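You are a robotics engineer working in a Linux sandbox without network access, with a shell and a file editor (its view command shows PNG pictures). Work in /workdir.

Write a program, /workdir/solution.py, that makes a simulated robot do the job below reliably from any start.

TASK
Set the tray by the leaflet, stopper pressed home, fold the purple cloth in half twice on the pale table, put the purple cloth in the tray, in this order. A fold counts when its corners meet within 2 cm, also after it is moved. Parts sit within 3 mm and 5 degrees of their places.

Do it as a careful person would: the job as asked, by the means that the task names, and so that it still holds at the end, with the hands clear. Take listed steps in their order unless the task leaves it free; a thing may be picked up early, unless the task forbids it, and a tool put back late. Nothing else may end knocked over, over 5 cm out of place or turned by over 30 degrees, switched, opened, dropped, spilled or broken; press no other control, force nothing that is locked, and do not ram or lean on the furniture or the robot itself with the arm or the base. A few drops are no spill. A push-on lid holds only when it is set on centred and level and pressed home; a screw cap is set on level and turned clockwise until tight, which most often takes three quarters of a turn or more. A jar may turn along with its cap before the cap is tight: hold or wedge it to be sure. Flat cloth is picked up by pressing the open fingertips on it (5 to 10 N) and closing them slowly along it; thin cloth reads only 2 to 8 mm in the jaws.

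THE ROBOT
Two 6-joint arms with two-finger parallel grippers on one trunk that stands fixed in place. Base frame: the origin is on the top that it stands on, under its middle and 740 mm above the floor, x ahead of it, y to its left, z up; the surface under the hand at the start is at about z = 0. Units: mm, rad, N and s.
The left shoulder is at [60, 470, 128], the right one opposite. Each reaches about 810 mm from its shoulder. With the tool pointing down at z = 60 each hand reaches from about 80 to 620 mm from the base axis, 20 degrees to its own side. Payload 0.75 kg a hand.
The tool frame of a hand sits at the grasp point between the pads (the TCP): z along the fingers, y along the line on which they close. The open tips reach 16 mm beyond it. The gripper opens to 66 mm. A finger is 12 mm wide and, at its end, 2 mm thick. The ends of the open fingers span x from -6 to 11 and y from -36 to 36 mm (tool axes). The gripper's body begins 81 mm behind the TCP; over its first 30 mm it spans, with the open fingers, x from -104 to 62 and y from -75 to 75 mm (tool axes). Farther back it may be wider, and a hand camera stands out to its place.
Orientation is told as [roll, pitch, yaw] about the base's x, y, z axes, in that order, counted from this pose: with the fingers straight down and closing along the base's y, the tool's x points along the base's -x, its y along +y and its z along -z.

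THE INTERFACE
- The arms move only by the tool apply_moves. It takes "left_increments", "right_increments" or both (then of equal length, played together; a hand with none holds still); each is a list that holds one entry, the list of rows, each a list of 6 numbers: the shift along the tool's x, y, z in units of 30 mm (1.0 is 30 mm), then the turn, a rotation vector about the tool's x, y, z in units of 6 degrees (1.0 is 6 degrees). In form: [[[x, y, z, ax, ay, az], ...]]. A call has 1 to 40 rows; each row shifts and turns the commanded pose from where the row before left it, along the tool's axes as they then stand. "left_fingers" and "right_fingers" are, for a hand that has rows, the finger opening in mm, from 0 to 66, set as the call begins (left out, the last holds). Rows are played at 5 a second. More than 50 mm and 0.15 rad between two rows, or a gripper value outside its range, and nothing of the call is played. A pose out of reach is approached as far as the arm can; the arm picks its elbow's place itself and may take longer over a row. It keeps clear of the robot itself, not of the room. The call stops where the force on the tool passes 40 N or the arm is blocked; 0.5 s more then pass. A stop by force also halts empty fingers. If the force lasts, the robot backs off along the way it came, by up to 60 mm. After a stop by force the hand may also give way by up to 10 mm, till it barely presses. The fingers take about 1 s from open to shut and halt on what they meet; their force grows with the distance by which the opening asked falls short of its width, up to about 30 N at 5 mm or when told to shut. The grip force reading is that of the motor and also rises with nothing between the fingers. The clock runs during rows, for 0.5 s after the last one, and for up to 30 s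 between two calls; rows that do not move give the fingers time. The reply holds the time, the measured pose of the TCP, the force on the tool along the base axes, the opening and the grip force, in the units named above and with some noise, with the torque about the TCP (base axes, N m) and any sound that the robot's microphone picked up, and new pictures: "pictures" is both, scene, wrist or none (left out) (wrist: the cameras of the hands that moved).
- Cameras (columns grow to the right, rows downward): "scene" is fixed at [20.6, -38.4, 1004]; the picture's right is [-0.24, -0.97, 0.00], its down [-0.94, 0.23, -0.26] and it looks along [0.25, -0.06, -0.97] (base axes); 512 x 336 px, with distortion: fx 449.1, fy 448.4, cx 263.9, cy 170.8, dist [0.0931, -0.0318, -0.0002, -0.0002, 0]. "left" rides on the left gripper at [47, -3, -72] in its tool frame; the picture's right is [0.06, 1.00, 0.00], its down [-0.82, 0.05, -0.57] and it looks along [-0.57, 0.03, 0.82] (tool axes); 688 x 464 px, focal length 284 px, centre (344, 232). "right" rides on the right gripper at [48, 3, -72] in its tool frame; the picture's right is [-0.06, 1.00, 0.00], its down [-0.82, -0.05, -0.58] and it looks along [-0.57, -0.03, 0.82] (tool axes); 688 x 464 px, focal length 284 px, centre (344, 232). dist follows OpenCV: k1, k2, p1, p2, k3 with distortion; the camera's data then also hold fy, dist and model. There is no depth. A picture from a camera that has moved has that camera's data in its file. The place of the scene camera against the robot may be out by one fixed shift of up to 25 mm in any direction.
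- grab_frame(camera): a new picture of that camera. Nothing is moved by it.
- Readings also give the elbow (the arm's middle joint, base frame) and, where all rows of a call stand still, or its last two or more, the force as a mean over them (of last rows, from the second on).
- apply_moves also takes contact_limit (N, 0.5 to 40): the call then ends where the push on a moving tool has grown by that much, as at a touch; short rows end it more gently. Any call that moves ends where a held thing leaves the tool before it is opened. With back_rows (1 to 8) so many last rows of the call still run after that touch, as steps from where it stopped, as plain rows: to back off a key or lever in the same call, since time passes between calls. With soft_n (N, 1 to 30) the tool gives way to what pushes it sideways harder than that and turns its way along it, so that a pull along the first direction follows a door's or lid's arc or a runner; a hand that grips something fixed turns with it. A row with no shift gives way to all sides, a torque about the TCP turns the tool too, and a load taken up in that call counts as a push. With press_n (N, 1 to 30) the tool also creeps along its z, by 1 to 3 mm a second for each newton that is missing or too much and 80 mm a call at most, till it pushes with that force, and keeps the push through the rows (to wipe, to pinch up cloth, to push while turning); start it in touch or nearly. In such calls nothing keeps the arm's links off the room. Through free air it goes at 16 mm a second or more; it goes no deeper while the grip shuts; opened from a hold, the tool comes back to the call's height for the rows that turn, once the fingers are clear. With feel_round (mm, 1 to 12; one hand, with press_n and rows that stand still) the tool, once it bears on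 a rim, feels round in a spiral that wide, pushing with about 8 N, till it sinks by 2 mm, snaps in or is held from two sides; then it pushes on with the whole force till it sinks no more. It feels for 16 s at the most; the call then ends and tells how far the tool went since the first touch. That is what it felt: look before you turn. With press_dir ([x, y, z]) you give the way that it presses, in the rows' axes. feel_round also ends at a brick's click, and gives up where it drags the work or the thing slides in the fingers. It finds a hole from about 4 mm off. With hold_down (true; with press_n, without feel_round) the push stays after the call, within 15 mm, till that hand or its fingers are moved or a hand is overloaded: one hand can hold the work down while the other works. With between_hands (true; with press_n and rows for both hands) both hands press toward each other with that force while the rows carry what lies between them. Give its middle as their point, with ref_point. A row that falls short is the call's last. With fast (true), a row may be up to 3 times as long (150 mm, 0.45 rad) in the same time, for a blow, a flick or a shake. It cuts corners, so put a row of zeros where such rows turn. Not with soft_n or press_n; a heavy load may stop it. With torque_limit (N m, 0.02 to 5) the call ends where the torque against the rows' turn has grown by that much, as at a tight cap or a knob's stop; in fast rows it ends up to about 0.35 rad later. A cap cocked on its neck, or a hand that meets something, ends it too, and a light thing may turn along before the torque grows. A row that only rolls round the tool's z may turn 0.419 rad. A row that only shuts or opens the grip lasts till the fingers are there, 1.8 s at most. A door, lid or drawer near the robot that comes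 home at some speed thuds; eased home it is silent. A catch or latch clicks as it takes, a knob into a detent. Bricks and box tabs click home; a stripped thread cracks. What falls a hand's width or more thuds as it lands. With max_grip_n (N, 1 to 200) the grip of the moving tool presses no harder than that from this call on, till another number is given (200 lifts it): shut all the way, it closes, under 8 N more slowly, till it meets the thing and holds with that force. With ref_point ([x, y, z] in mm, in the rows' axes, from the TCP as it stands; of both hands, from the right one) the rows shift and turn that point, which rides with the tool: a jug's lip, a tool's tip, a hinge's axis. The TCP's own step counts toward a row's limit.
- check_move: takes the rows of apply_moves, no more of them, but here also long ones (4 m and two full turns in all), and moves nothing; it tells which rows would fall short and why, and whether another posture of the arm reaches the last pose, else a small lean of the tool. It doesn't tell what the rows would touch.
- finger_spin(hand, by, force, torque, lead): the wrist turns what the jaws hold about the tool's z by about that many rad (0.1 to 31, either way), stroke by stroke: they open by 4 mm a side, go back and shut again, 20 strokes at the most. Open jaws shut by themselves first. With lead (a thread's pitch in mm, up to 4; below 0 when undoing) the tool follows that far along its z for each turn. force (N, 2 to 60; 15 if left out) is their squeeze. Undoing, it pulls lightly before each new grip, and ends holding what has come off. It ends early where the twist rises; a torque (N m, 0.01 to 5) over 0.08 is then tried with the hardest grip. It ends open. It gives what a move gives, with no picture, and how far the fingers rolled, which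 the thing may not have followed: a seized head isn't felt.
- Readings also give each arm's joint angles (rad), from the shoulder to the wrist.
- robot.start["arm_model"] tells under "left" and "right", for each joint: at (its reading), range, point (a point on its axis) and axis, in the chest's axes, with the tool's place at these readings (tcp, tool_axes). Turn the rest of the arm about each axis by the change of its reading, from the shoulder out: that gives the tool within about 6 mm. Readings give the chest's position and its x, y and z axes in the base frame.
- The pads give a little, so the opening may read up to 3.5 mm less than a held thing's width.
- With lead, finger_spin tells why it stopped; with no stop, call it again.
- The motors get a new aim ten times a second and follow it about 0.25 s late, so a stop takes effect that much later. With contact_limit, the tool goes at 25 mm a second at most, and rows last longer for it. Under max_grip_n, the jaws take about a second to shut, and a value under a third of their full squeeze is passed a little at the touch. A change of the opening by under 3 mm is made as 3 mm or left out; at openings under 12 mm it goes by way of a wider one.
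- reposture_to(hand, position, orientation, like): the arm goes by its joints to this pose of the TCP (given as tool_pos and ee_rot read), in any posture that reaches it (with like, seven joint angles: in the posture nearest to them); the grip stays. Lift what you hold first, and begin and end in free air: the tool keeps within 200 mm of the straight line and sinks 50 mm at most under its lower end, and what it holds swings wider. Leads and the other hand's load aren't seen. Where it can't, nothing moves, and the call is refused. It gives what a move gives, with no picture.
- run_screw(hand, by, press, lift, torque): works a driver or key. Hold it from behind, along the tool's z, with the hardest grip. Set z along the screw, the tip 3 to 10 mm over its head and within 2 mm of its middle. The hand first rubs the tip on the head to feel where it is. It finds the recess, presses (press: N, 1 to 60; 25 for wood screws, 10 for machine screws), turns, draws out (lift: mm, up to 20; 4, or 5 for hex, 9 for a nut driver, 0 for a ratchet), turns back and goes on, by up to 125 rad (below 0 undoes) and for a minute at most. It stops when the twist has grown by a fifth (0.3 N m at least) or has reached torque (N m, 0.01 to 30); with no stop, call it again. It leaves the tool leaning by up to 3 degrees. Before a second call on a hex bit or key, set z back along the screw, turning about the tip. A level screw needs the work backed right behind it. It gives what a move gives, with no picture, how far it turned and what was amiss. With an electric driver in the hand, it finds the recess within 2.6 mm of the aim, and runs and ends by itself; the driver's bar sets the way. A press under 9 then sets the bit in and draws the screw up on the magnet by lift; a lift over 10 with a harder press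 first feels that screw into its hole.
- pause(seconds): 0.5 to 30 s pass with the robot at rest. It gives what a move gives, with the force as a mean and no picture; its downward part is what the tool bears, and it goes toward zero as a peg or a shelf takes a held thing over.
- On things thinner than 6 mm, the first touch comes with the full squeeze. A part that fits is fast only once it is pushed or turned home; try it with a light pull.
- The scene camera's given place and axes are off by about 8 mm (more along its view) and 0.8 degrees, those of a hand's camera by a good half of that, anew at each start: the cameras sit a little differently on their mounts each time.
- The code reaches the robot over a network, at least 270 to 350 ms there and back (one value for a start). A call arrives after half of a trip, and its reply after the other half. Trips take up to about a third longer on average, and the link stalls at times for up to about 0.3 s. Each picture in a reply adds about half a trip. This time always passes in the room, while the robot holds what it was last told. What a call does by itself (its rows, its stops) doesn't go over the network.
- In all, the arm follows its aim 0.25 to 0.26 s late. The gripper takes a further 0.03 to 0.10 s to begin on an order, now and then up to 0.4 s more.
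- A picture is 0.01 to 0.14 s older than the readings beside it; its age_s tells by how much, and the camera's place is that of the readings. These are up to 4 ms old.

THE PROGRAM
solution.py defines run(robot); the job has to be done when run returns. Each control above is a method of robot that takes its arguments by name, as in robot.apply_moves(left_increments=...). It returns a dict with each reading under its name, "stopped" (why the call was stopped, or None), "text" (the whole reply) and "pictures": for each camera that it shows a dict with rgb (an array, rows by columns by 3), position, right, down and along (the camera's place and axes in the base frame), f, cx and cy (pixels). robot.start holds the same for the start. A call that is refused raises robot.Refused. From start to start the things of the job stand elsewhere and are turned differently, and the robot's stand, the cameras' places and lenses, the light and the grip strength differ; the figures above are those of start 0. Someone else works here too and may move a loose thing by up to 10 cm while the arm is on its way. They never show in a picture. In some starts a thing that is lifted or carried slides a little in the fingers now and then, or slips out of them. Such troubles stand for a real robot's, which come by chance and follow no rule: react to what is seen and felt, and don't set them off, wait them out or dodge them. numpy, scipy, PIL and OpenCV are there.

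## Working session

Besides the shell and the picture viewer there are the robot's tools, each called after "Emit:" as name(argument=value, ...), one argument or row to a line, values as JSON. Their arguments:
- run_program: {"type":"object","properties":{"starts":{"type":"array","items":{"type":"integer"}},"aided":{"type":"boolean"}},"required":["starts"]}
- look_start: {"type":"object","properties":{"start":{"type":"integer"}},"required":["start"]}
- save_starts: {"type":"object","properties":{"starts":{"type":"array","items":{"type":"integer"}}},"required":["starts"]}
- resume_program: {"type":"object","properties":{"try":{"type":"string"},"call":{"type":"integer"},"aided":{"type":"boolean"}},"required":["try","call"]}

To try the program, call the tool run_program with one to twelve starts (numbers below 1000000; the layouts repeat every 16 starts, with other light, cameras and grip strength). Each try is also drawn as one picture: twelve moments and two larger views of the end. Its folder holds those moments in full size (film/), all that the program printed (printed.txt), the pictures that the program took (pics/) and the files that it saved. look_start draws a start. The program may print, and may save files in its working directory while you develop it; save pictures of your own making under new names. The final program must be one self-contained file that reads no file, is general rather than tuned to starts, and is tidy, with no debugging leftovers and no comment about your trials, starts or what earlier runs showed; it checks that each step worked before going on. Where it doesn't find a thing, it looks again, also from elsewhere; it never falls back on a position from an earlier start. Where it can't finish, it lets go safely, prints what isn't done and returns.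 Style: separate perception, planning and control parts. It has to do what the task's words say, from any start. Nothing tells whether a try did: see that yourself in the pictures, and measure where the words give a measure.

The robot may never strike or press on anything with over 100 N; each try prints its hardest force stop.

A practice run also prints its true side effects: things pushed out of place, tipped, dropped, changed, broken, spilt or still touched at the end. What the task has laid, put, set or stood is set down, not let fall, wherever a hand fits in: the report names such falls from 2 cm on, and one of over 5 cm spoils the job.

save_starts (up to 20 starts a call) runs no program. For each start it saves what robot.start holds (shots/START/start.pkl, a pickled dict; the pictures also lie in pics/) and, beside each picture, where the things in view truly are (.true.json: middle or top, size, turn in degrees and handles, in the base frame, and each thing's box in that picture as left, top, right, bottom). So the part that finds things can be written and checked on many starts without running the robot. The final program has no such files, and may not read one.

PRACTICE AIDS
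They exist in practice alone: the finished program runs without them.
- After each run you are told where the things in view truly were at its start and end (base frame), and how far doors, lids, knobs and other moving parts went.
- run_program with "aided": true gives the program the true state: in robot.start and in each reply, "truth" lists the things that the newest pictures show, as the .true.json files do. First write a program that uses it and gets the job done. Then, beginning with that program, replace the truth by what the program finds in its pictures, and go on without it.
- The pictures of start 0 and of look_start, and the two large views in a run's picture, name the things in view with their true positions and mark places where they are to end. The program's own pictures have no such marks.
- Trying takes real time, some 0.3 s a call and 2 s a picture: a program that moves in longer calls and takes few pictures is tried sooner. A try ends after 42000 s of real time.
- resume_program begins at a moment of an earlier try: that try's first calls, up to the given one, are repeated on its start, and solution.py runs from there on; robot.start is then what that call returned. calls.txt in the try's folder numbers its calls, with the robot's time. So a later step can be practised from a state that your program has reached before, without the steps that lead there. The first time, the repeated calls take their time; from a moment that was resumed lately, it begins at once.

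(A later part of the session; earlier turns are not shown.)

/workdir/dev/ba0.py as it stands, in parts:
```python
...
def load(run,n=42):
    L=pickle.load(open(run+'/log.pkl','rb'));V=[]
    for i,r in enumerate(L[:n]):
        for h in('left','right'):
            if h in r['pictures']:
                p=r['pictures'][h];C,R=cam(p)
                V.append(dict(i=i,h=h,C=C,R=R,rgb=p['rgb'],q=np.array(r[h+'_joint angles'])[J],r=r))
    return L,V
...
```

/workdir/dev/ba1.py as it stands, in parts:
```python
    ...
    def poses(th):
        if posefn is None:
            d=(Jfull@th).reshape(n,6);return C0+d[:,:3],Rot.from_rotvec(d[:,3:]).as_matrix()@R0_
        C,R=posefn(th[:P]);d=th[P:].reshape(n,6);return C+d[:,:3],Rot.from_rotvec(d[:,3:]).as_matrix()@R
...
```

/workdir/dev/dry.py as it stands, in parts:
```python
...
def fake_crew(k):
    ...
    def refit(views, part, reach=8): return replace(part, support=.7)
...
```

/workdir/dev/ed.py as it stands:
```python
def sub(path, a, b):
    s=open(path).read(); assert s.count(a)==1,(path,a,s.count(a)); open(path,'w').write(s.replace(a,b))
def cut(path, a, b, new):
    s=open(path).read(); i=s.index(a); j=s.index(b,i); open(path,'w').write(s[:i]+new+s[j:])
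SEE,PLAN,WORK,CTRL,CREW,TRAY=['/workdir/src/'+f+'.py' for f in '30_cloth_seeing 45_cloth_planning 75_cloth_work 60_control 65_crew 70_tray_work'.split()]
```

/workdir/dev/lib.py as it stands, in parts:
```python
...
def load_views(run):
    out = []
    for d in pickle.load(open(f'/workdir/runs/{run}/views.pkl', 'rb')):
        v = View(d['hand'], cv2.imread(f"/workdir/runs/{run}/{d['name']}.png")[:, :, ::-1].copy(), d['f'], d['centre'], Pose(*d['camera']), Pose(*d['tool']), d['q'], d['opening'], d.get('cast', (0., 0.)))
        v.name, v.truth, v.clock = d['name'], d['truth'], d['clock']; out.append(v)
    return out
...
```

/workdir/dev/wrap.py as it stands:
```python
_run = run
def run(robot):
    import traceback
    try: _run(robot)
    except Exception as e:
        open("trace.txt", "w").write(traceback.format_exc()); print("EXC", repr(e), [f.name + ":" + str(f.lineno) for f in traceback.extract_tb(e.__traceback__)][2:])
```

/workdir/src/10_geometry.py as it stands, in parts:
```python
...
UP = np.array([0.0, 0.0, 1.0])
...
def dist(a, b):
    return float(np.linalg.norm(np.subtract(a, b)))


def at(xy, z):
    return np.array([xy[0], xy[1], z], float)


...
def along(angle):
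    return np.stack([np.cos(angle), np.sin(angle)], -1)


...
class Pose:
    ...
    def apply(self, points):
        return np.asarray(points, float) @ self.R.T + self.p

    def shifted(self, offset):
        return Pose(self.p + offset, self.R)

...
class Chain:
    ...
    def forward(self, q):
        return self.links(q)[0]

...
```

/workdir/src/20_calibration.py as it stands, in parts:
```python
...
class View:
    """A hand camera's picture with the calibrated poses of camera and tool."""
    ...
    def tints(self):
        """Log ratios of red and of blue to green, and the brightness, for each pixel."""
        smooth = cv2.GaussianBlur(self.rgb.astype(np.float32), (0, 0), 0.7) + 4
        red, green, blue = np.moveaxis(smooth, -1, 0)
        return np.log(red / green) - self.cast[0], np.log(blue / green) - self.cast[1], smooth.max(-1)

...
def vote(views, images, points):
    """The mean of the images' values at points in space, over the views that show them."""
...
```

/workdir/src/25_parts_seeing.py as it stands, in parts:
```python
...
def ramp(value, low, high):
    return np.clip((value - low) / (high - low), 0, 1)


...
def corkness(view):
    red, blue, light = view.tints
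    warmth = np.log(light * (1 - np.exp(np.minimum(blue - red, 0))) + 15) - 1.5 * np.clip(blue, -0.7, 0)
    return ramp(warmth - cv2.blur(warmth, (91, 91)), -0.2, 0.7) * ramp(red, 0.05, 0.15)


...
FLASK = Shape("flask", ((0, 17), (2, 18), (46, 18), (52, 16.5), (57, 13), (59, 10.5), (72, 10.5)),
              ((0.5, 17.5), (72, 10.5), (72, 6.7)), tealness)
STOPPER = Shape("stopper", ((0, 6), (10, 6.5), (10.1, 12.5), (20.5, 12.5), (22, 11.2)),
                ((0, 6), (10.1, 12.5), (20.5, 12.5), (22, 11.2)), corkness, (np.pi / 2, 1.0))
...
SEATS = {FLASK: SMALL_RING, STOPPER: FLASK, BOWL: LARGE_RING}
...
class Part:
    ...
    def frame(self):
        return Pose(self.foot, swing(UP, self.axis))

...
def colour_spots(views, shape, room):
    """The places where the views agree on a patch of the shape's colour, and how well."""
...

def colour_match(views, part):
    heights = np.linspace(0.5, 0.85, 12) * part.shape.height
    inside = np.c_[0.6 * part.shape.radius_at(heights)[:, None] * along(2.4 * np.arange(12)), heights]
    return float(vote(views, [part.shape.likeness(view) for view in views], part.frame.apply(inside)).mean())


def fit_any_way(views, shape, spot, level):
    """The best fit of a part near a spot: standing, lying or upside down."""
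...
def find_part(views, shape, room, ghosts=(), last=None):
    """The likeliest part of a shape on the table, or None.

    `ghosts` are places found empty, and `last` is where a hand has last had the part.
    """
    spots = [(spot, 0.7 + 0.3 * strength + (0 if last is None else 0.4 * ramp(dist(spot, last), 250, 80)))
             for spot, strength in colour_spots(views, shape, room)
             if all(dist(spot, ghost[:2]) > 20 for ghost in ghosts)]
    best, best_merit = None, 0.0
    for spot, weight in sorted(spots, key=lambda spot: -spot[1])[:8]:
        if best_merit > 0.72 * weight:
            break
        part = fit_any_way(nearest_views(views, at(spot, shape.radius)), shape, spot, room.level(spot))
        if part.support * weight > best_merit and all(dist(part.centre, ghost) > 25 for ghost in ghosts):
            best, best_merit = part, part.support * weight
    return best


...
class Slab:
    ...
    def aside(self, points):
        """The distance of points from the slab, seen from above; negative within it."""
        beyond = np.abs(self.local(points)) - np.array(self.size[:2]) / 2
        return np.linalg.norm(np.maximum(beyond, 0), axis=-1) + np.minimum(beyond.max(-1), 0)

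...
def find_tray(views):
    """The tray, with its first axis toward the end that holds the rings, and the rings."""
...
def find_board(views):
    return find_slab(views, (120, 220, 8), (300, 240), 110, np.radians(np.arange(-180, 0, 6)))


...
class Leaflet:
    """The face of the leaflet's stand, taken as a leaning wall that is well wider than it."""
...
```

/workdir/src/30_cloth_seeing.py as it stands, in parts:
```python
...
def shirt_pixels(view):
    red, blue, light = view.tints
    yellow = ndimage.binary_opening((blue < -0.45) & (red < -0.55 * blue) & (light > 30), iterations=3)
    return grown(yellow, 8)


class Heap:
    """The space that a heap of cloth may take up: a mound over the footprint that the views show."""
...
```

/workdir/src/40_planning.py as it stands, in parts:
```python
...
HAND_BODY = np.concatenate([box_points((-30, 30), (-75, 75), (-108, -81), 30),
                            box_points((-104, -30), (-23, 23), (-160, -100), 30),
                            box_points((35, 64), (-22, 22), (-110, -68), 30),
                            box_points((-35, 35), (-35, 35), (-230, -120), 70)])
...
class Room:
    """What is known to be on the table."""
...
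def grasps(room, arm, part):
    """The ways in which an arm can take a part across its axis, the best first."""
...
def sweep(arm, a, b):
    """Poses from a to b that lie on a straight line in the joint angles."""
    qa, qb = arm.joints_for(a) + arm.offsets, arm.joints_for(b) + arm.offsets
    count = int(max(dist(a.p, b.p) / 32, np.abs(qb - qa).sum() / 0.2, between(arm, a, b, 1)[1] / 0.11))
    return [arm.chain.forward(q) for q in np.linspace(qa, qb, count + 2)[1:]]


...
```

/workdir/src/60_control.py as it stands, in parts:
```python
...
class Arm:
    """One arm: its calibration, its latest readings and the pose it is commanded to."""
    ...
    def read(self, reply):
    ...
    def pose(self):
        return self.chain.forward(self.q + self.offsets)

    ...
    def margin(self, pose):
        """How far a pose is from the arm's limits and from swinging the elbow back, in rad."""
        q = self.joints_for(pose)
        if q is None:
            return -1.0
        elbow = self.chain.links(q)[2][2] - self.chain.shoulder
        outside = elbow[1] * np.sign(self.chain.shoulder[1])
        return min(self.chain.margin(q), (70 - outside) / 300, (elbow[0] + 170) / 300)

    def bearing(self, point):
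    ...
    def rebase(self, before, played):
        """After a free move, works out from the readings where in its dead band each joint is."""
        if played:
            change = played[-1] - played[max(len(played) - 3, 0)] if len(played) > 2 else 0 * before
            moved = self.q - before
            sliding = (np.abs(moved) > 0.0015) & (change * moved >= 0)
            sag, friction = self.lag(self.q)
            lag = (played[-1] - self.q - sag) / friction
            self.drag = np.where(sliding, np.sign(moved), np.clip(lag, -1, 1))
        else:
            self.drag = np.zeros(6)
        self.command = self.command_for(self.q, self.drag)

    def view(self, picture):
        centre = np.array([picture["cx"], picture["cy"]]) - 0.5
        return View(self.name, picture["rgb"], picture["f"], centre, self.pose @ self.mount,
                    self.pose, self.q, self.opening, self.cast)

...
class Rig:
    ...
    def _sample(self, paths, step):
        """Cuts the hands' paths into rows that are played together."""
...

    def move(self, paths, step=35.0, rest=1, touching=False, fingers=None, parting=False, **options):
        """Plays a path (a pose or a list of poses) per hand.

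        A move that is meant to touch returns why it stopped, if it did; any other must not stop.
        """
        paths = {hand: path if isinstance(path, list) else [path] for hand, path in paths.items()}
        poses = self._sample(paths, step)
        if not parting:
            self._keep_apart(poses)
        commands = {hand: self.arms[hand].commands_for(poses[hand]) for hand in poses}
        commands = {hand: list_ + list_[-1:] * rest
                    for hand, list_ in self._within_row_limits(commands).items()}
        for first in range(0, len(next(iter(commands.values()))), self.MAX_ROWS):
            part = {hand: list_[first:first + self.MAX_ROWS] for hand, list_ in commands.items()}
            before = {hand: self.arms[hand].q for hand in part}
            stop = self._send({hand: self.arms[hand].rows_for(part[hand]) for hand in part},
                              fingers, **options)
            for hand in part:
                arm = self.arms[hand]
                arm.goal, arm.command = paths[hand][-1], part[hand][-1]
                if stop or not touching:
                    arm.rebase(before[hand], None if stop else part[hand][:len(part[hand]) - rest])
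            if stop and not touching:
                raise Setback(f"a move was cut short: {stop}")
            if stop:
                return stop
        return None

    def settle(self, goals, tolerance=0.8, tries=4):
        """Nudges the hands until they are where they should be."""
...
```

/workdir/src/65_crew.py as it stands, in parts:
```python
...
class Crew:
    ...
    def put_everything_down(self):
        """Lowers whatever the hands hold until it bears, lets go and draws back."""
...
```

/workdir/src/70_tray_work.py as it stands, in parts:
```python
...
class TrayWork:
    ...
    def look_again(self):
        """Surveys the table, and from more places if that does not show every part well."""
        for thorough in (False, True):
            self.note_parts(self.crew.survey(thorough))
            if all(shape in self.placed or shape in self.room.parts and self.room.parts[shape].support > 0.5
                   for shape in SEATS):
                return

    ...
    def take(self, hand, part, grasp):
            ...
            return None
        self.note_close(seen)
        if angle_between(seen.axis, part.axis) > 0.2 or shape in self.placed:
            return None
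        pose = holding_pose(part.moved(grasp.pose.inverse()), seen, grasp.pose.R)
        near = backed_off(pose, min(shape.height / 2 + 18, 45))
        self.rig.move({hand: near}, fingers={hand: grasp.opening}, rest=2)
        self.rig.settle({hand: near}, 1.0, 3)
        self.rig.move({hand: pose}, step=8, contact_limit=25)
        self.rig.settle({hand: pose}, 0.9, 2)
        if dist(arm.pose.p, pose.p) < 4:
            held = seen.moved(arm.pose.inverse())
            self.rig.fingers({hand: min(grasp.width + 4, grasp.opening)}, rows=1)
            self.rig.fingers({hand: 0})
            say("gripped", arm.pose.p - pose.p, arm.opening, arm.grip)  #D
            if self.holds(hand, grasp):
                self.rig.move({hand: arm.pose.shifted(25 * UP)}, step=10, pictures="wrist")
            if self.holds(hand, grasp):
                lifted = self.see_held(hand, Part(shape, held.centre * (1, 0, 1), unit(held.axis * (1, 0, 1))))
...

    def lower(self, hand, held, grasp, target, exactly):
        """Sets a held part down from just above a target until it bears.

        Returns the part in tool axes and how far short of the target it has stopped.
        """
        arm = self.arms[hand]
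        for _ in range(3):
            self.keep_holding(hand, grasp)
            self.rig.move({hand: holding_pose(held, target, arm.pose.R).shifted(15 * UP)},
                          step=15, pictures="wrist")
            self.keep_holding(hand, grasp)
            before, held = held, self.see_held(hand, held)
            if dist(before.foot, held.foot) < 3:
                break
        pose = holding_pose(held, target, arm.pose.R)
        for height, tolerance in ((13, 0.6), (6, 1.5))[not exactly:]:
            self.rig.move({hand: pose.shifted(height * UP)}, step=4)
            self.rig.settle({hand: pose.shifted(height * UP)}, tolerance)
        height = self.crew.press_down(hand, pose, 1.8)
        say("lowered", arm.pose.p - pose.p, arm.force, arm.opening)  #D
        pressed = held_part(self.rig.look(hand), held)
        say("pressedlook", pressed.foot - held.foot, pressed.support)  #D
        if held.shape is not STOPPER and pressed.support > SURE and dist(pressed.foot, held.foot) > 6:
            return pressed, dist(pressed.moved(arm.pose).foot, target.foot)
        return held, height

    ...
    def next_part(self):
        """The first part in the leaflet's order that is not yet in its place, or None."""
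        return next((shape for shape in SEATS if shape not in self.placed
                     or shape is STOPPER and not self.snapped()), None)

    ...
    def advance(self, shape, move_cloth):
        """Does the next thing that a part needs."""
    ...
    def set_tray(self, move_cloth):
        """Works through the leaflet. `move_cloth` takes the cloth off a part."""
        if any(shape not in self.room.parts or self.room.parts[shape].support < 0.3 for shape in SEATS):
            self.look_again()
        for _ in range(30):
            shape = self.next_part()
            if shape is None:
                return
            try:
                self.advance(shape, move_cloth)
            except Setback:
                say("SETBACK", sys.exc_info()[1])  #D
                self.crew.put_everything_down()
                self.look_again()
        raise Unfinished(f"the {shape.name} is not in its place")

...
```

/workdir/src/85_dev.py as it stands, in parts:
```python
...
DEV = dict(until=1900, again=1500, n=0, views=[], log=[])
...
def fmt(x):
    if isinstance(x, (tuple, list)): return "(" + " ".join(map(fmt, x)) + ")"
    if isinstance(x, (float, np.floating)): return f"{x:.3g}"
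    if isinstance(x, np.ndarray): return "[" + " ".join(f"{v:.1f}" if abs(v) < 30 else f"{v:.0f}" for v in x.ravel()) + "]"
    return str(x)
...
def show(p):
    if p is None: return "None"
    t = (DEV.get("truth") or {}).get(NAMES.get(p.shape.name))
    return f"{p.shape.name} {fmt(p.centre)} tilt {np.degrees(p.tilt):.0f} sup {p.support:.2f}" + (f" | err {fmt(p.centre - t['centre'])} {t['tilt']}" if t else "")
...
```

Emit:
resume_program(
  try="064_start89",
  call=20,
  aided=true,
)

```text
start 89: the program ran to its end; ended at 76 s after 0 calls; force stops 0; side effects: none; picture: runs/067_start89/film.png
truly, at the start (base frame, mm): compress tray middle [312.0, -330.0, 11.0], turned -82.0 degrees; teal flask middle [440.0, 89.0, 36.0], turned -48.0 degrees; dipping bowl middle [367.0, 196.0, 21.0], turned 93.0 degrees; cork stopper middle [360.0, 309.0, 21.0], turned -90.0 degrees; purple cloth middle [333.0, 76.0, 19.0], its own corners [[352.0, 116.0, 1.0], [363.0, -17.0, 1.0], [349.0, 108.0, 25.0], [283.0, 172.0, 2.0]], 22% lying open; pale table top [335.0, -10.0, 0.0], turned -90.0 degrees; tray top [306.0, -286.0, 8.0], turned -82.0 degrees; small board middle [350.0, 309.0, 10.0], turned -90.0 degrees; leaflet middle [617.0, -13.0, 133.0], turned -93.0 degrees; yellow t-shirt middle [323.0, 495.0, 35.0], its own corners (two of the hem, then the upper outer ends) [[262.0, 493.0, 2.0], [320.0, 498.0, 1.0], [357.0, 402.0, 1.0], [280.0, 566.0, 1.0]], the middle of its top edge [407.0, 481.0, 2.0], 19% lying open
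truly, at the end (base frame, mm): compress tray middle [312.0, -330.0, 11.0], turned -82.0 degrees; teal flask middle [440.0, 89.0, 36.0], turned -48.0 degrees; dipping bowl middle [367.0, 196.0, 21.0], turned 93.0 degrees; cork stopper middle [360.0, 309.0, 21.0], turned -90.0 degrees; purple cloth middle [333.0, 76.0, 19.0], its own corners [[352.0, 116.0, 1.0], [363.0, -17.0, 1.0], [349.0, 108.0, 25.0], [283.0, 172.0, 2.0]], 22% lying open; tray top [306.0, -286.0, 8.0], turned -82.0 degrees; yellow t-shirt middle [323.0, 495.0, 35.0], its own corners (two of the hem, then the upper outer ends) [[262.0, 493.0, 2.0], [320.0, 498.0, 1.0], [357.0, 402.0, 1.0], [280.0, 566.0, 1.0]], the middle of its top edge [407.0, 481.0, 2.0], 19% lying open; leaflet middle [617.0, -13.0, 133.0], turned -93.0 degrees; small board middle [350.0, 309.0, 10.0], turned -90.0 degrees
 [432.6, 87.3, 40.4] [1.0, 1.037, 0.0, 0.557, -0.07, 1.126, -2.882] [5.7, 9.6, -2.5]
```

Emit:
resume_program(
  try="064_start89",
  call=21,
  aided=true,
)

```text
start 89: the program ran to its end; ended at 78 s after 0 calls; force stops 0; side effects: none; picture: runs/068_start89/film.png
truly, at the start (base frame, mm): compress tray middle [312.0, -330.0, 11.0], turned -82.0 degrees; teal flask middle [440.0, 89.0, 36.0], turned -48.0 degrees; dipping bowl middle [367.0, 196.0, 21.0], turned 93.0 degrees; cork stopper middle [360.0, 309.0, 21.0], turned -90.0 degrees; purple cloth middle [333.0, 76.0, 19.0], its own corners [[352.0, 116.0, 1.0], [363.0, -17.0, 1.0], [349.0, 108.0, 25.0], [283.0, 172.0, 2.0]], 22% lying open; pale table top [335.0, -10.0, 0.0], turned -90.0 degrees; tray top [306.0, -286.0, 8.0], turned -82.0 degrees; small board middle [350.0, 309.0, 10.0], turned -90.0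 degrees; leaflet middle [617.0, -13.0, 133.0], turned -93.0 degrees; yellow t-shirt middle [323.0, 495.0, 35.0], its own corners (two of the hem, then the upper outer ends) [[262.0, 493.0, 2.0], [320.0, 498.0, 1.0], [357.0, 402.0, 1.0], [280.0, 566.0, 1.0]], the middle of its top edge [407.0, 481.0, 2.0], 19% lying open
truly, at the end (base frame, mm): compress tray middle [312.0, -330.0, 11.0], turned -82.0 degrees; teal flask middle [440.0, 89.0, 36.0], turned -48.0 degrees; dipping bowl middle [367.0, 196.0, 21.0], turned 93.0 degrees; cork stopper middle [360.0, 309.0, 21.0], turned -90.0 degrees; purple cloth middle [333.0, 76.0, 19.0], its own corners [[352.0, 116.0, 1.0], [363.0, -17.0, 1.0], [349.0, 108.0, 25.0], [283.0, 172.0, 2.0]], 22% lying open; pale table top [335.0, -10.0, 0.0], turned -90.0 degrees; tray top [306.0, -286.0, 8.0], turned -82.0 degrees; yellow t-shirt middle [323.0, 495.0, 35.0], its own corners (two of the hem, then the upper outer ends) [[262.0, 493.0, 2.0], [320.0, 498.0, 1.0], [357.0, 402.0, 1.0], [280.0, 566.0, 1.0]], the middle of its top edge [407.0, 481.0, 2.0], 19% lying open; leaflet middle [617.0, -13.0, 133.0], turned -93.0 degrees; small board middle [350.0, 309.0, 10.0], turned -90.0 degrees
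 [431.6, 90.8, 68.2] [1.004, 0.995, 0.0, 0.557, -0.07, 1.129, -2.878] [0.6, 0.6, -4.4]
```

```bash
cd /workdir && ls runs/064_start89/film | tail -5; cat > dev/i6.py <<'EOF'
import sys; __name__="x"
exec(open('/workdir/dev/dry.py').read())
crew,T=fake_crew(9); arm=crew.arms['right']; vs=load_views('064_start89')
v=vs[-1]; print(v.name, v.tool.p)
seen=refit(vs[-3:],fit_any_way(vs[-3:],FLASK,np.array([354,-448.]),16)); print(seen.centre,seen.axis,seen.support)
crew.room.parts[FLASK]=seen
gs=grasps(crew.room,arm,seen); 
for g in gs: print(fmt((g.merit,g.width,g.pose.yaw,g.pose.R[:,2])))
g=min(gs,key=lambda g:abs(g.pose.yaw+2.18)+dist(g.pose.R[:,2],(.4,.6,-.7)))
st=Pose(g.pose.apply((-20,45,-75)),g.pose.R); print(arm.margin(st))
for a in (45,-45):
  st=Pose(g.pose.apply((-20,a,-75)),g.pose.R)
  S=sweep(arm,v.tool,st); print(len(S),[(k,)+tuple(int(c) for c in min(p.apply(HAND_BODY),key=lambda q:q[1])) for k,p in enumerate(S)][14::2])
# widest reach in all earlier views
w=[]
for d in glob.glob('runs/0[456]*_start*/views.pkl'):
    for x in pickle.load(open(d,'rb')):
        P=Pose(*x['tool']).apply(HAND_BODY); w.append((P[:,1].min(),P[:,1].max(),P[:,0].max(),P[:,0].min()))
w=np.array(w); print(np.sort(w[:,0])[:8],w[:,1].max(),w[:,2].max(),w[:,3].min())
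EOF
python3 dev/i6.py "[]" none
```

```text
07_156s.png
08_188s.png
09_231s.png
10_283s.png
11_330s.png
d084_look_right [ 321.5 -487.1   76.3]
[ 353.4 -448.7   34.9] [-0.6 -0.8 -0.1] 0.7112427528691057
(-0.945 36 0.959 [0.0 0.0 -1.0])
(-1.01 36 0.959 [-0.1 -0.1 -1.0])
(-1.06 36 -2.18 [0.0 0.0 -1.0])
(-1.13 36 -2.18 [-0.1 -0.1 -1.0])
(-1.19 36 0.959 [0.1 0.1 -1.0])
(-1.2 36 0.959 [-0.2 -0.2 -1.0])
(-1.3 36 -2.18 [0.1 0.1 -1.0])
(-1.31 36 -2.18 [-0.2 -0.2 -1.0])
(-1.44 36 0.959 [0.2 0.2 -1.0])
(-1.48 36 0.959 [-0.2 -0.4 -0.9])
(-1.56 36 -2.18 [0.2 0.2 -1.0])
(-1.59 36 -2.18 [-0.2 -0.4 -0.9])
(-1.7 36 0.959 [0.2 0.4 -0.9])
(-1.76 36 0.959 [-0.3 -0.5 -0.8])
(-1.81 36 -2.18 [0.2 0.4 -0.9])
(-1.88 36 -2.18 [-0.3 -0.5 -0.8])
(-1.91 21 0.959 [0.0 0.0 -1.0])
(-1.96 36 0.959 [0.3 0.5 -0.8])
(-2.01 21 -2.18 [0.0 0.0 -1.0])
(-2.03 21 0.959 [-0.1 -0.1 -1.0])
(-2.05 36 0.959 [-0.4 -0.6 -0.7])
(-2.07 21 0.959 [0.1 0.1 -1.0])
(-2.08 36 -2.18 [0.3 0.5 -0.8])
(-2.14 21 -2.18 [-0.1 -0.1 -1.0])
(-2.17 36 -2.18 [-0.4 -0.6 -0.7])
(-2.17 21 -2.18 [0.1 0.1 -1.0])
(-2.19 21 0.959 [-0.2 -0.2 -1.0])
(-2.23 21 0.959 [0.2 0.2 -1.0])
(-2.25 36 0.959 [0.4 0.6 -0.7])
(-2.28 21 -2.18 [-0.2 -0.2 -1.0])
(-2.33 21 -2.18 [0.2 0.2 -1.0])
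(-2.36 21 0.959 [-0.2 -0.4 -0.9])
(-2.38 36 -2.18 [0.4 0.6 -0.7])
(-2.41 21 0.959 [0.2 0.4 -0.9])
(-2.44 36 -2.18 [-0.4 -0.6 -0.6])
(-2.46 21 -2.18 [-0.2 -0.4 -0.9])
(-2.51 21 -2.18 [0.2 0.4 -0.9])
(-2.54 21 0.959 [-0.3 -0.5 -0.8])
(-2.61 36 0.959 [0.4 0.6 -0.6])
(-2.64 21 0.959 [0.3 0.5 -0.8])
(-2.64 21 -2.18 [-0.3 -0.5 -0.8])
(-2.74 21 0.959 [-0.4 -0.6 -0.7])
(-2.75 21 -2.18 [0.3 0.5 -0.8])
(-2.76 36 -2.18 [0.4 0.6 -0.6])
(-2.91 36 0.959 [0.0 0.0 -1.0])
(-2.94 21 -2.18 [-0.4 -0.6 -0.7])
(-2.99 36 0.959 [-0.1 -0.1 -1.0])
(-3.03 36 -2.18 [0.0 0.0 -1.0])
(-3.04 21 0.959 [0.4 0.6 -0.7])
(-3.09 21 -2.18 [0.4 0.6 -0.7])
(-3.1 36 -2.18 [-0.1 -0.1 -1.0])
(-3.16 36 0.959 [0.1 0.1 -1.0])
(-3.23 36 0.959 [-0.2 -0.2 -1.0])
(-3.27 36 -2.18 [0.1 0.1 -1.0])
(-3.34 36 -2.18 [-0.2 -0.2 -1.0])
(-3.43 36 0.959 [0.2 0.2 -1.0])
(-3.49 36 0.959 [-0.2 -0.4 -0.9])
(-3.54 36 -2.18 [0.2 0.2 -1.0])
(-3.61 36 -2.18 [-0.2 -0.4 -0.9])
(-3.72 36 0.959 [0.2 0.4 -0.9])
(-3.78 36 0.959 [-0.3 -0.5 -0.8])
(-3.83 36 -2.18 [0.2 0.4 -0.9])
(-3.89 36 -2.18 [-0.3 -0.5 -0.8])
(-4.04 36 0.959 [0.3 0.5 -0.8])
(-4.08 36 0.959 [-0.4 -0.6 -0.7])
(-4.16 36 -2.18 [0.3 0.5 -0.8])
(-4.2 36 -2.18 [-0.4 -0.6 -0.7])
(-4.43 36 0.959 [0.4 0.6 -0.7])
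(-4.54 36 -2.18 [-0.4 -0.6 -0.6])
(-4.56 36 -2.18 [0.4 0.6 -0.7])
(-4.79 36 0.959 [-0.4 -0.6 -0.6])
(-4.9 36 0.959 [0.4 0.6 -0.6])
(-5.04 36 -2.18 [0.4 0.6 -0.6])
0.12184158887390273
33 [(14, 249, -681, 210), (16, 245, -683, 207), (18, 324, -688, 153), (20, 312, -693, 142), (22, 297, -696, 133), (24, 322, -698, 149), (26, 308, -702, 140), (28, 293, -703, 133), (30, 277, -701, 128), (32, 273, -701, 224)]
33 [(14, 215, -657, 211), (16, 206, -656, 208), (18, 282, -658, 154), (20, 265, -660, 143), (22, 246, -660, 134), (24, 266, -658, 150), (26, 248, -659, 141), (28, 228, -657, 133), (30, 208, -652, 128), (32, 200, -649, 224)]Traceback (most recent call last):
  File "/workdir/dev/i6.py", line 19, in <module>
    w=np.array(w); print(np.sort(w[:,0])[:8],w[:,1].max(),w[:,2].max(),w[:,3].min())
                                 ~^^^^^
IndexError: too many indices for array: array is 1-dimensional, but 2 were indexed
```

```bash
cd /workdir && python3 - <<'EOF'
exec(open('dev/ed.py').read())
PARTS='/workdir/src/25_parts_seeing.py'
sub(CTRL,'''        """How far a pose is from the arm's limits and from swinging the elbow back, in rad."""''','''        """How far a pose is from the arm's limits, and from reaching out of the mapped space, in rad."""''')
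sub(CTRL,'''        return min(self.chain.margin(q), (70 - outside) / 300, (elbow[0] + 170) / 300)
''','''        widest = np.abs(pose.apply(HAND_BODY)[:, 1]).max() - abs(self.chain.shoulder[1])
        return min(self.chain.margin(q), min(70 - outside, elbow[0] + 170, 190 - widest) / 300)
''')
sub(CTRL,'''            sliding = (np.abs(moved) > 0.0015) & (change * moved >= 0)
            sag, friction = self.lag(self.q)
            lag = (played[-1] - self.q - sag) / friction
''','''            sag, friction = self.lag(self.q)
            lag = (played[-1] - self.q - sag) / friction
            sliding = (np.abs(moved) > np.where(lag * moved > 0, 0.0015, 0.004)) & (change * moved >= 0)
''')
sub(CTRL,'''            if stop and not touching:
                raise''','''            if stop and not touching:
                if "blocked" in stop:
                    self._back_up(starts, poses)
                raise''')
sub(CTRL,'''        poses = self._sample(paths, step)
''','''        starts, poses = {hand: self.arms[hand].pose for hand in paths}, self._sample(paths, step)
''')
sub(CTRL,'''    def move(self, paths,''','''    def _back_up(self, starts, poses):
        """Goes back some rows along paths on which an arm has been blocked."""
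        ways = {}
        for hand, path in poses.items():
            here, path = self.arms[hand].pose.apply(HAND_BODY), [starts[hand]] + path
            row = np.argmin([np.abs(pose.apply(HAND_BODY) - here).max() for pose in path])
            ways[hand] = path[row::-1][:12]
        self.move(ways, touching=True, parting=True)

    def move(self, paths,''')
sub(TRAY,'''step=8, contact_limit=25)
        self.rig.settle({hand: pose}, 0.9, 2)
''','''step=8)
        if dist(arm.pose.p, pose.p) < 6:
            self.rig.settle({hand: pose}, 1.2, 2)
''')
sub(TRAY,'''        for height, tolerance in ((13, 0.6), (6, 1.5))[not exactly:]:
            self.rig.move({hand: pose.shifted(height * UP)}, step=4)
            self.rig.settle({hand: pose.shifted(height * UP)}, tolerance)
''','''        if exactly:
            pose = self.past_rim(hand, pose, (6,) if held.shape is STOPPER else (6, 3))
            if pose is None:
                return held, np.inf
        else:
            self.rig.move({hand: pose.shifted(6 * UP)}, step=4)
''')
sub(TRAY,'''    def lower(self, hand''','''    def past_rim(self, hand, pose, heights):
        """Lowers a held part to some heights over its seat; where it meets the rim, tries a little aside.

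        Returns the pose in the seat that it was on the way to when it got through, or None.
        """
        arm = self.arms[hand]
        for shift in [(0, 0), *2.0 * along(pose.yaw + np.radians([0, 180, 60, 240, 120, 300]))]:
            aim = pose.shifted(at(shift, 0))
            self.rig.move({hand: aim.shifted(14 * UP)}, step=4)
            self.rig.settle({hand: aim.shifted(14 * UP)}, 0.6)
            for height in heights:
                if self.rig.move({hand: aim.shifted(height * UP)}, step=4, touching=True):
                    return None
                say("rim", height, arm.pose.p - aim.p, arm.force[2])  #D
                if arm.pose.p[2] - aim.p[2] > height + 1.7:
                    break
            else:
                return aim
        return None

    def lower(self, hand''')
sub(TRAY,'''        for _ in range(30):
            shape = self.next_part()
            if shape is None:
                return
            try:
                self.advance(shape, move_cloth)
            except Setback:
                say("SETBACK", sys.exc_info()[1])  #D
                self.crew.put_everything_down()
                self.look_again()
''','''        upset = False
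        for _ in range(30):
            shape = self.next_part()
            if shape is None:
                return
            try:
                if upset:
                    self.crew.put_everything_down()
                    self.look_again()
                upset = False
                self.advance(shape, move_cloth)
            except Setback:
                say("SETBACK", sys.exc_info()[1])  #D
                upset = True
''')
sub(PARTS,'''    return ramp(warmth - cv2.blur(warmth, (91, 91)), -0.2, 0.7) * ramp(red, 0.05, 0.15)
''','''    sunlit = ramp(light, 235, 252) * ramp(light - cv2.blur(light, (61, 61)), 0, 40) * (blue < -0.1)
    return np.maximum(ramp(warmth - cv2.blur(warmth, (91, 91)), -0.2, 0.7) * ramp(red, 0.05, 0.15), 0.7 * sunlit)
''')
sub(PARTS,'''    return float(vote(views, [part.shape.likeness(view) for view in views], part.frame.apply(inside)).mean())
''','''    images = [np.maximum(part.shape.likeness(view), 0.5 * ramp(view.tints[2], 240, 254)) for view in views]
    return float(vote(views, images, part.frame.apply(inside)).mean())
''')
sub(PARTS,'''def colour_match(views, part):
''','''def colour_match(views, part):
    """How well the views show the part's colour at its place. Glare tells neither for nor against."""
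''')
sub(PARTS,'''             for spot, strength in colour_spots(views, shape, room)
''','''             for spot, strength in colour_spots(views, shape, room) + [(last, 0.5)] * (last is not None)
''')
EOF
cat > dev/i7.py <<'EOF'
import sys; __name__="x"
exec(open('/workdir/dev/lib.py').read())
def say(*a): pass
def room_of(vs):
    r=Room(Leaflet(520.,0.)); r.tray,rings=find_tray(vs); r.parts.update(rings); r.board=find_board(vs); r.shirt=Heap(vs,[shirt_pixels(v) for v in vs],(40,640,180,760),125,9); return r
for job in sys.argv[1:]:
    run,a,b=(job.split(':')+['0','30'])[:3]
    V=pickle.load(open(f'/workdir/runs/{run}/views.pkl','rb')); vs=[]
    for d in V:
        if float(a)<=d['clock']<=float(b) and 'survey' in d['name']:
            v=View(d['hand'],cv2.imread(f"/workdir/runs/{run}/{d['name']}.png")[:,:,::-1].copy(),d['f'],d['centre'],Pose(*d['camera']),Pose(*d['tool']),d['q'],d['opening'],V[-1 if V[-1]['hand']==d['hand'] else -2].get('cast',(0.,0.))); vs.append(v); DEV['truth']=d['truth']
    st=pickle.load(open("/workdir/shots/0/start.pkl","rb")); cal=pickle.load(open(f'/workdir/runs/{run}/cal.pkl','rb')); casts={d['hand']:d['cast'] for d in V}
    for v in vs:
        o,p,R,_,_=cal[v.hand]; v.tool=Arm(v.hand,st).chain.forward(v.q+o); v.camera=v.tool@Pose(p,R); v.cast=casts[v.hand]
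    r=room_of(vs); print(job,len(vs),' | '.join(show(find_part(vs,s,r)).split('sup')[-1] for s in SEATS),flush=True)
EOF
python3 dev/i7.py 064_start69:291:324 064_start69:362:396 064_start69 064_start81 064_start84 064_start87 064_start90 064_start92 064_start95 059_start75 059_start66 059_start72
```

```text
064_start69:291:324 16  0.73 | err [-2.8 0.2 2.0] 0 |  0.57 | err [215 -521 -1.8] 0 |  0.67 | err [-1.1 -2.7 -0.4] 0
064_start69:362:396 18  0.73 | err [-2.3 -0.9 1.3] 0 |  0.54 | err [-3.3 -1.6 -1.5] 0 |  0.68 | err [-0.9 -2.3 -1.8] 0
064_start69 18  0.76 | err [0.6 -0.8 -1.4] 90 |  0.72 | err [-0.3 -0.6 -0.9] 0 |  0.67 | err [-1.0 -1.9 -1.9] 0
064_start81 18  0.70 | err [2.4 1.6 -1.9] 0 |  0.71 | err [2.1 0.6 -0.7] 0 |  0.44 | err [9.0 -6.7 5.2] 0
064_start84 18  0.75 | err [5.8 -0.4 -0.4] 0 |  0.70 | err [5.3 -0.8 -0.7] 0 |  0.69 | err [5.3 -0.2 -0.9] 15
064_start87 18  0.34 | err [-5.5 10.2 -0.4] 0 |  0.69 | err [-7.6 5.2 -0.9] 0 |  0.72 | err [-7.8 1.6 -1.5] 0
064_start90 18  0.76 | err [4.9 -2.4 1.1] 0 |  0.73 | err [6.1 -2.2 0.8] 0 |  0.63 | err [5.4 -1.3 0.8] 0
064_start92 18  0.78 | err [-4.4 -4.6 -1.5] 0 |  0.74 | err [-2.5 -4.7 -0.4] 0 |  0.80 | err [-2.4 -3.8 0.1] 0
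064_start95 18  0.47 | err [2.1 -1.4 -4.5] 91 |  0.72 | err [2.4 -1.2 -2.6] 0 |  0.74 | err [1.6 -0.9 -1.4] 0
059_start75 18  0.78 | err [6.0 -4.9 0.4] 0 |  0.73 | err [7.1 -4.7 1.3] 0 |  0.69 | err [7.1 -5.6 3.5] 0
059_start66 18  0.74 | err [1.9 2.0 -0.1] 0 |  0.69 | err [1.3 1.0 1.3] 0 |  0.64 | err [0.6 0.8 2.1] 0
059_start72 18  0.79 | err [4.1 0.1 0.3] 0 |  0.68 | err [2.2 0.7 0.9] 0 |  0.63 | err [0.9 1.0 0.6] 0
```

```bash
cd /workdir && wc -l src/* && cat build.sh && ls dev | head -100 && ls runs | tail -20
```

```text
   177 src/10_geometry.py
   299 src/20_calibration.py
   387 src/25_parts_seeing.py
   244 src/30_cloth_seeing.py
   275 src/40_planning.py
   260 src/45_cloth_planning.py
   243 src/60_control.py
   139 src/65_crew.py
   342 src/70_tray_work.py
   510 src/75_cloth_work.py
    74 src/85_dev.py
    14 src/86_common.py
    39 src/90_main.py
  3003 total
#!/bin/sh
# usage: build.sh dev/main.py  (dev build)
cd /workdir; cat src/[0-8]*.py "$1" dev/wrap.py > solution.py; python3 -m py_compile solution.py
_m.py
b1.py
b2.py
b3.py
b4.py
ba0.py
ba1.py
bench.py
c1.py
c2.py
c3.py
col.py
collect.py
common.py
counter
dc1.py
dc2.py
dc3.py
dc4.py
dry.py
dryc.py
dx.py
e1.py
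e10.py
e11.py
e12.py
e12b.py
e13.py
e13b.py
e14.py
e15.py
e2.py
e3.py
e4.py
e5.py
e6.py
e7.py
e8.py
e9.py
ed.py
f1.py
f2.py
f3.py
f4.py
f5.py
f6.py
f7.py
g1.py
g2.py
g3.py
g4.py
g5.py
g6.py
g7.py
g8.py
g9.py
h1.py
i1.py
i2.py
i3.py
i4.py
i5.py
i6.py
i7.py
k0.py
l.sh
lib.py
pst.py
r1.py
s2.py
src_041
sumr.py
t1.py
t10.py
t11.py
t12.py
t13.py
t14.py
t2.py
t3.py
t4.py
t5.py
t6.py
t7.py
t8.py
t9.py
ta.py
tb.py
tl.py
wrap.py
x1.py
x2.py
x3.py
x4.py
x5.py
x6.py
x7.py
x8.py
y1.py
059_start67
059_start69
059_start72
059_start75
060_start75
061_start75
062_start75
063_start75
064_start69
064_start81
064_start84
064_start87
064_start89
064_start90
064_start92
064_start95
065_start89
066_start89
067_start89
068_start89
```

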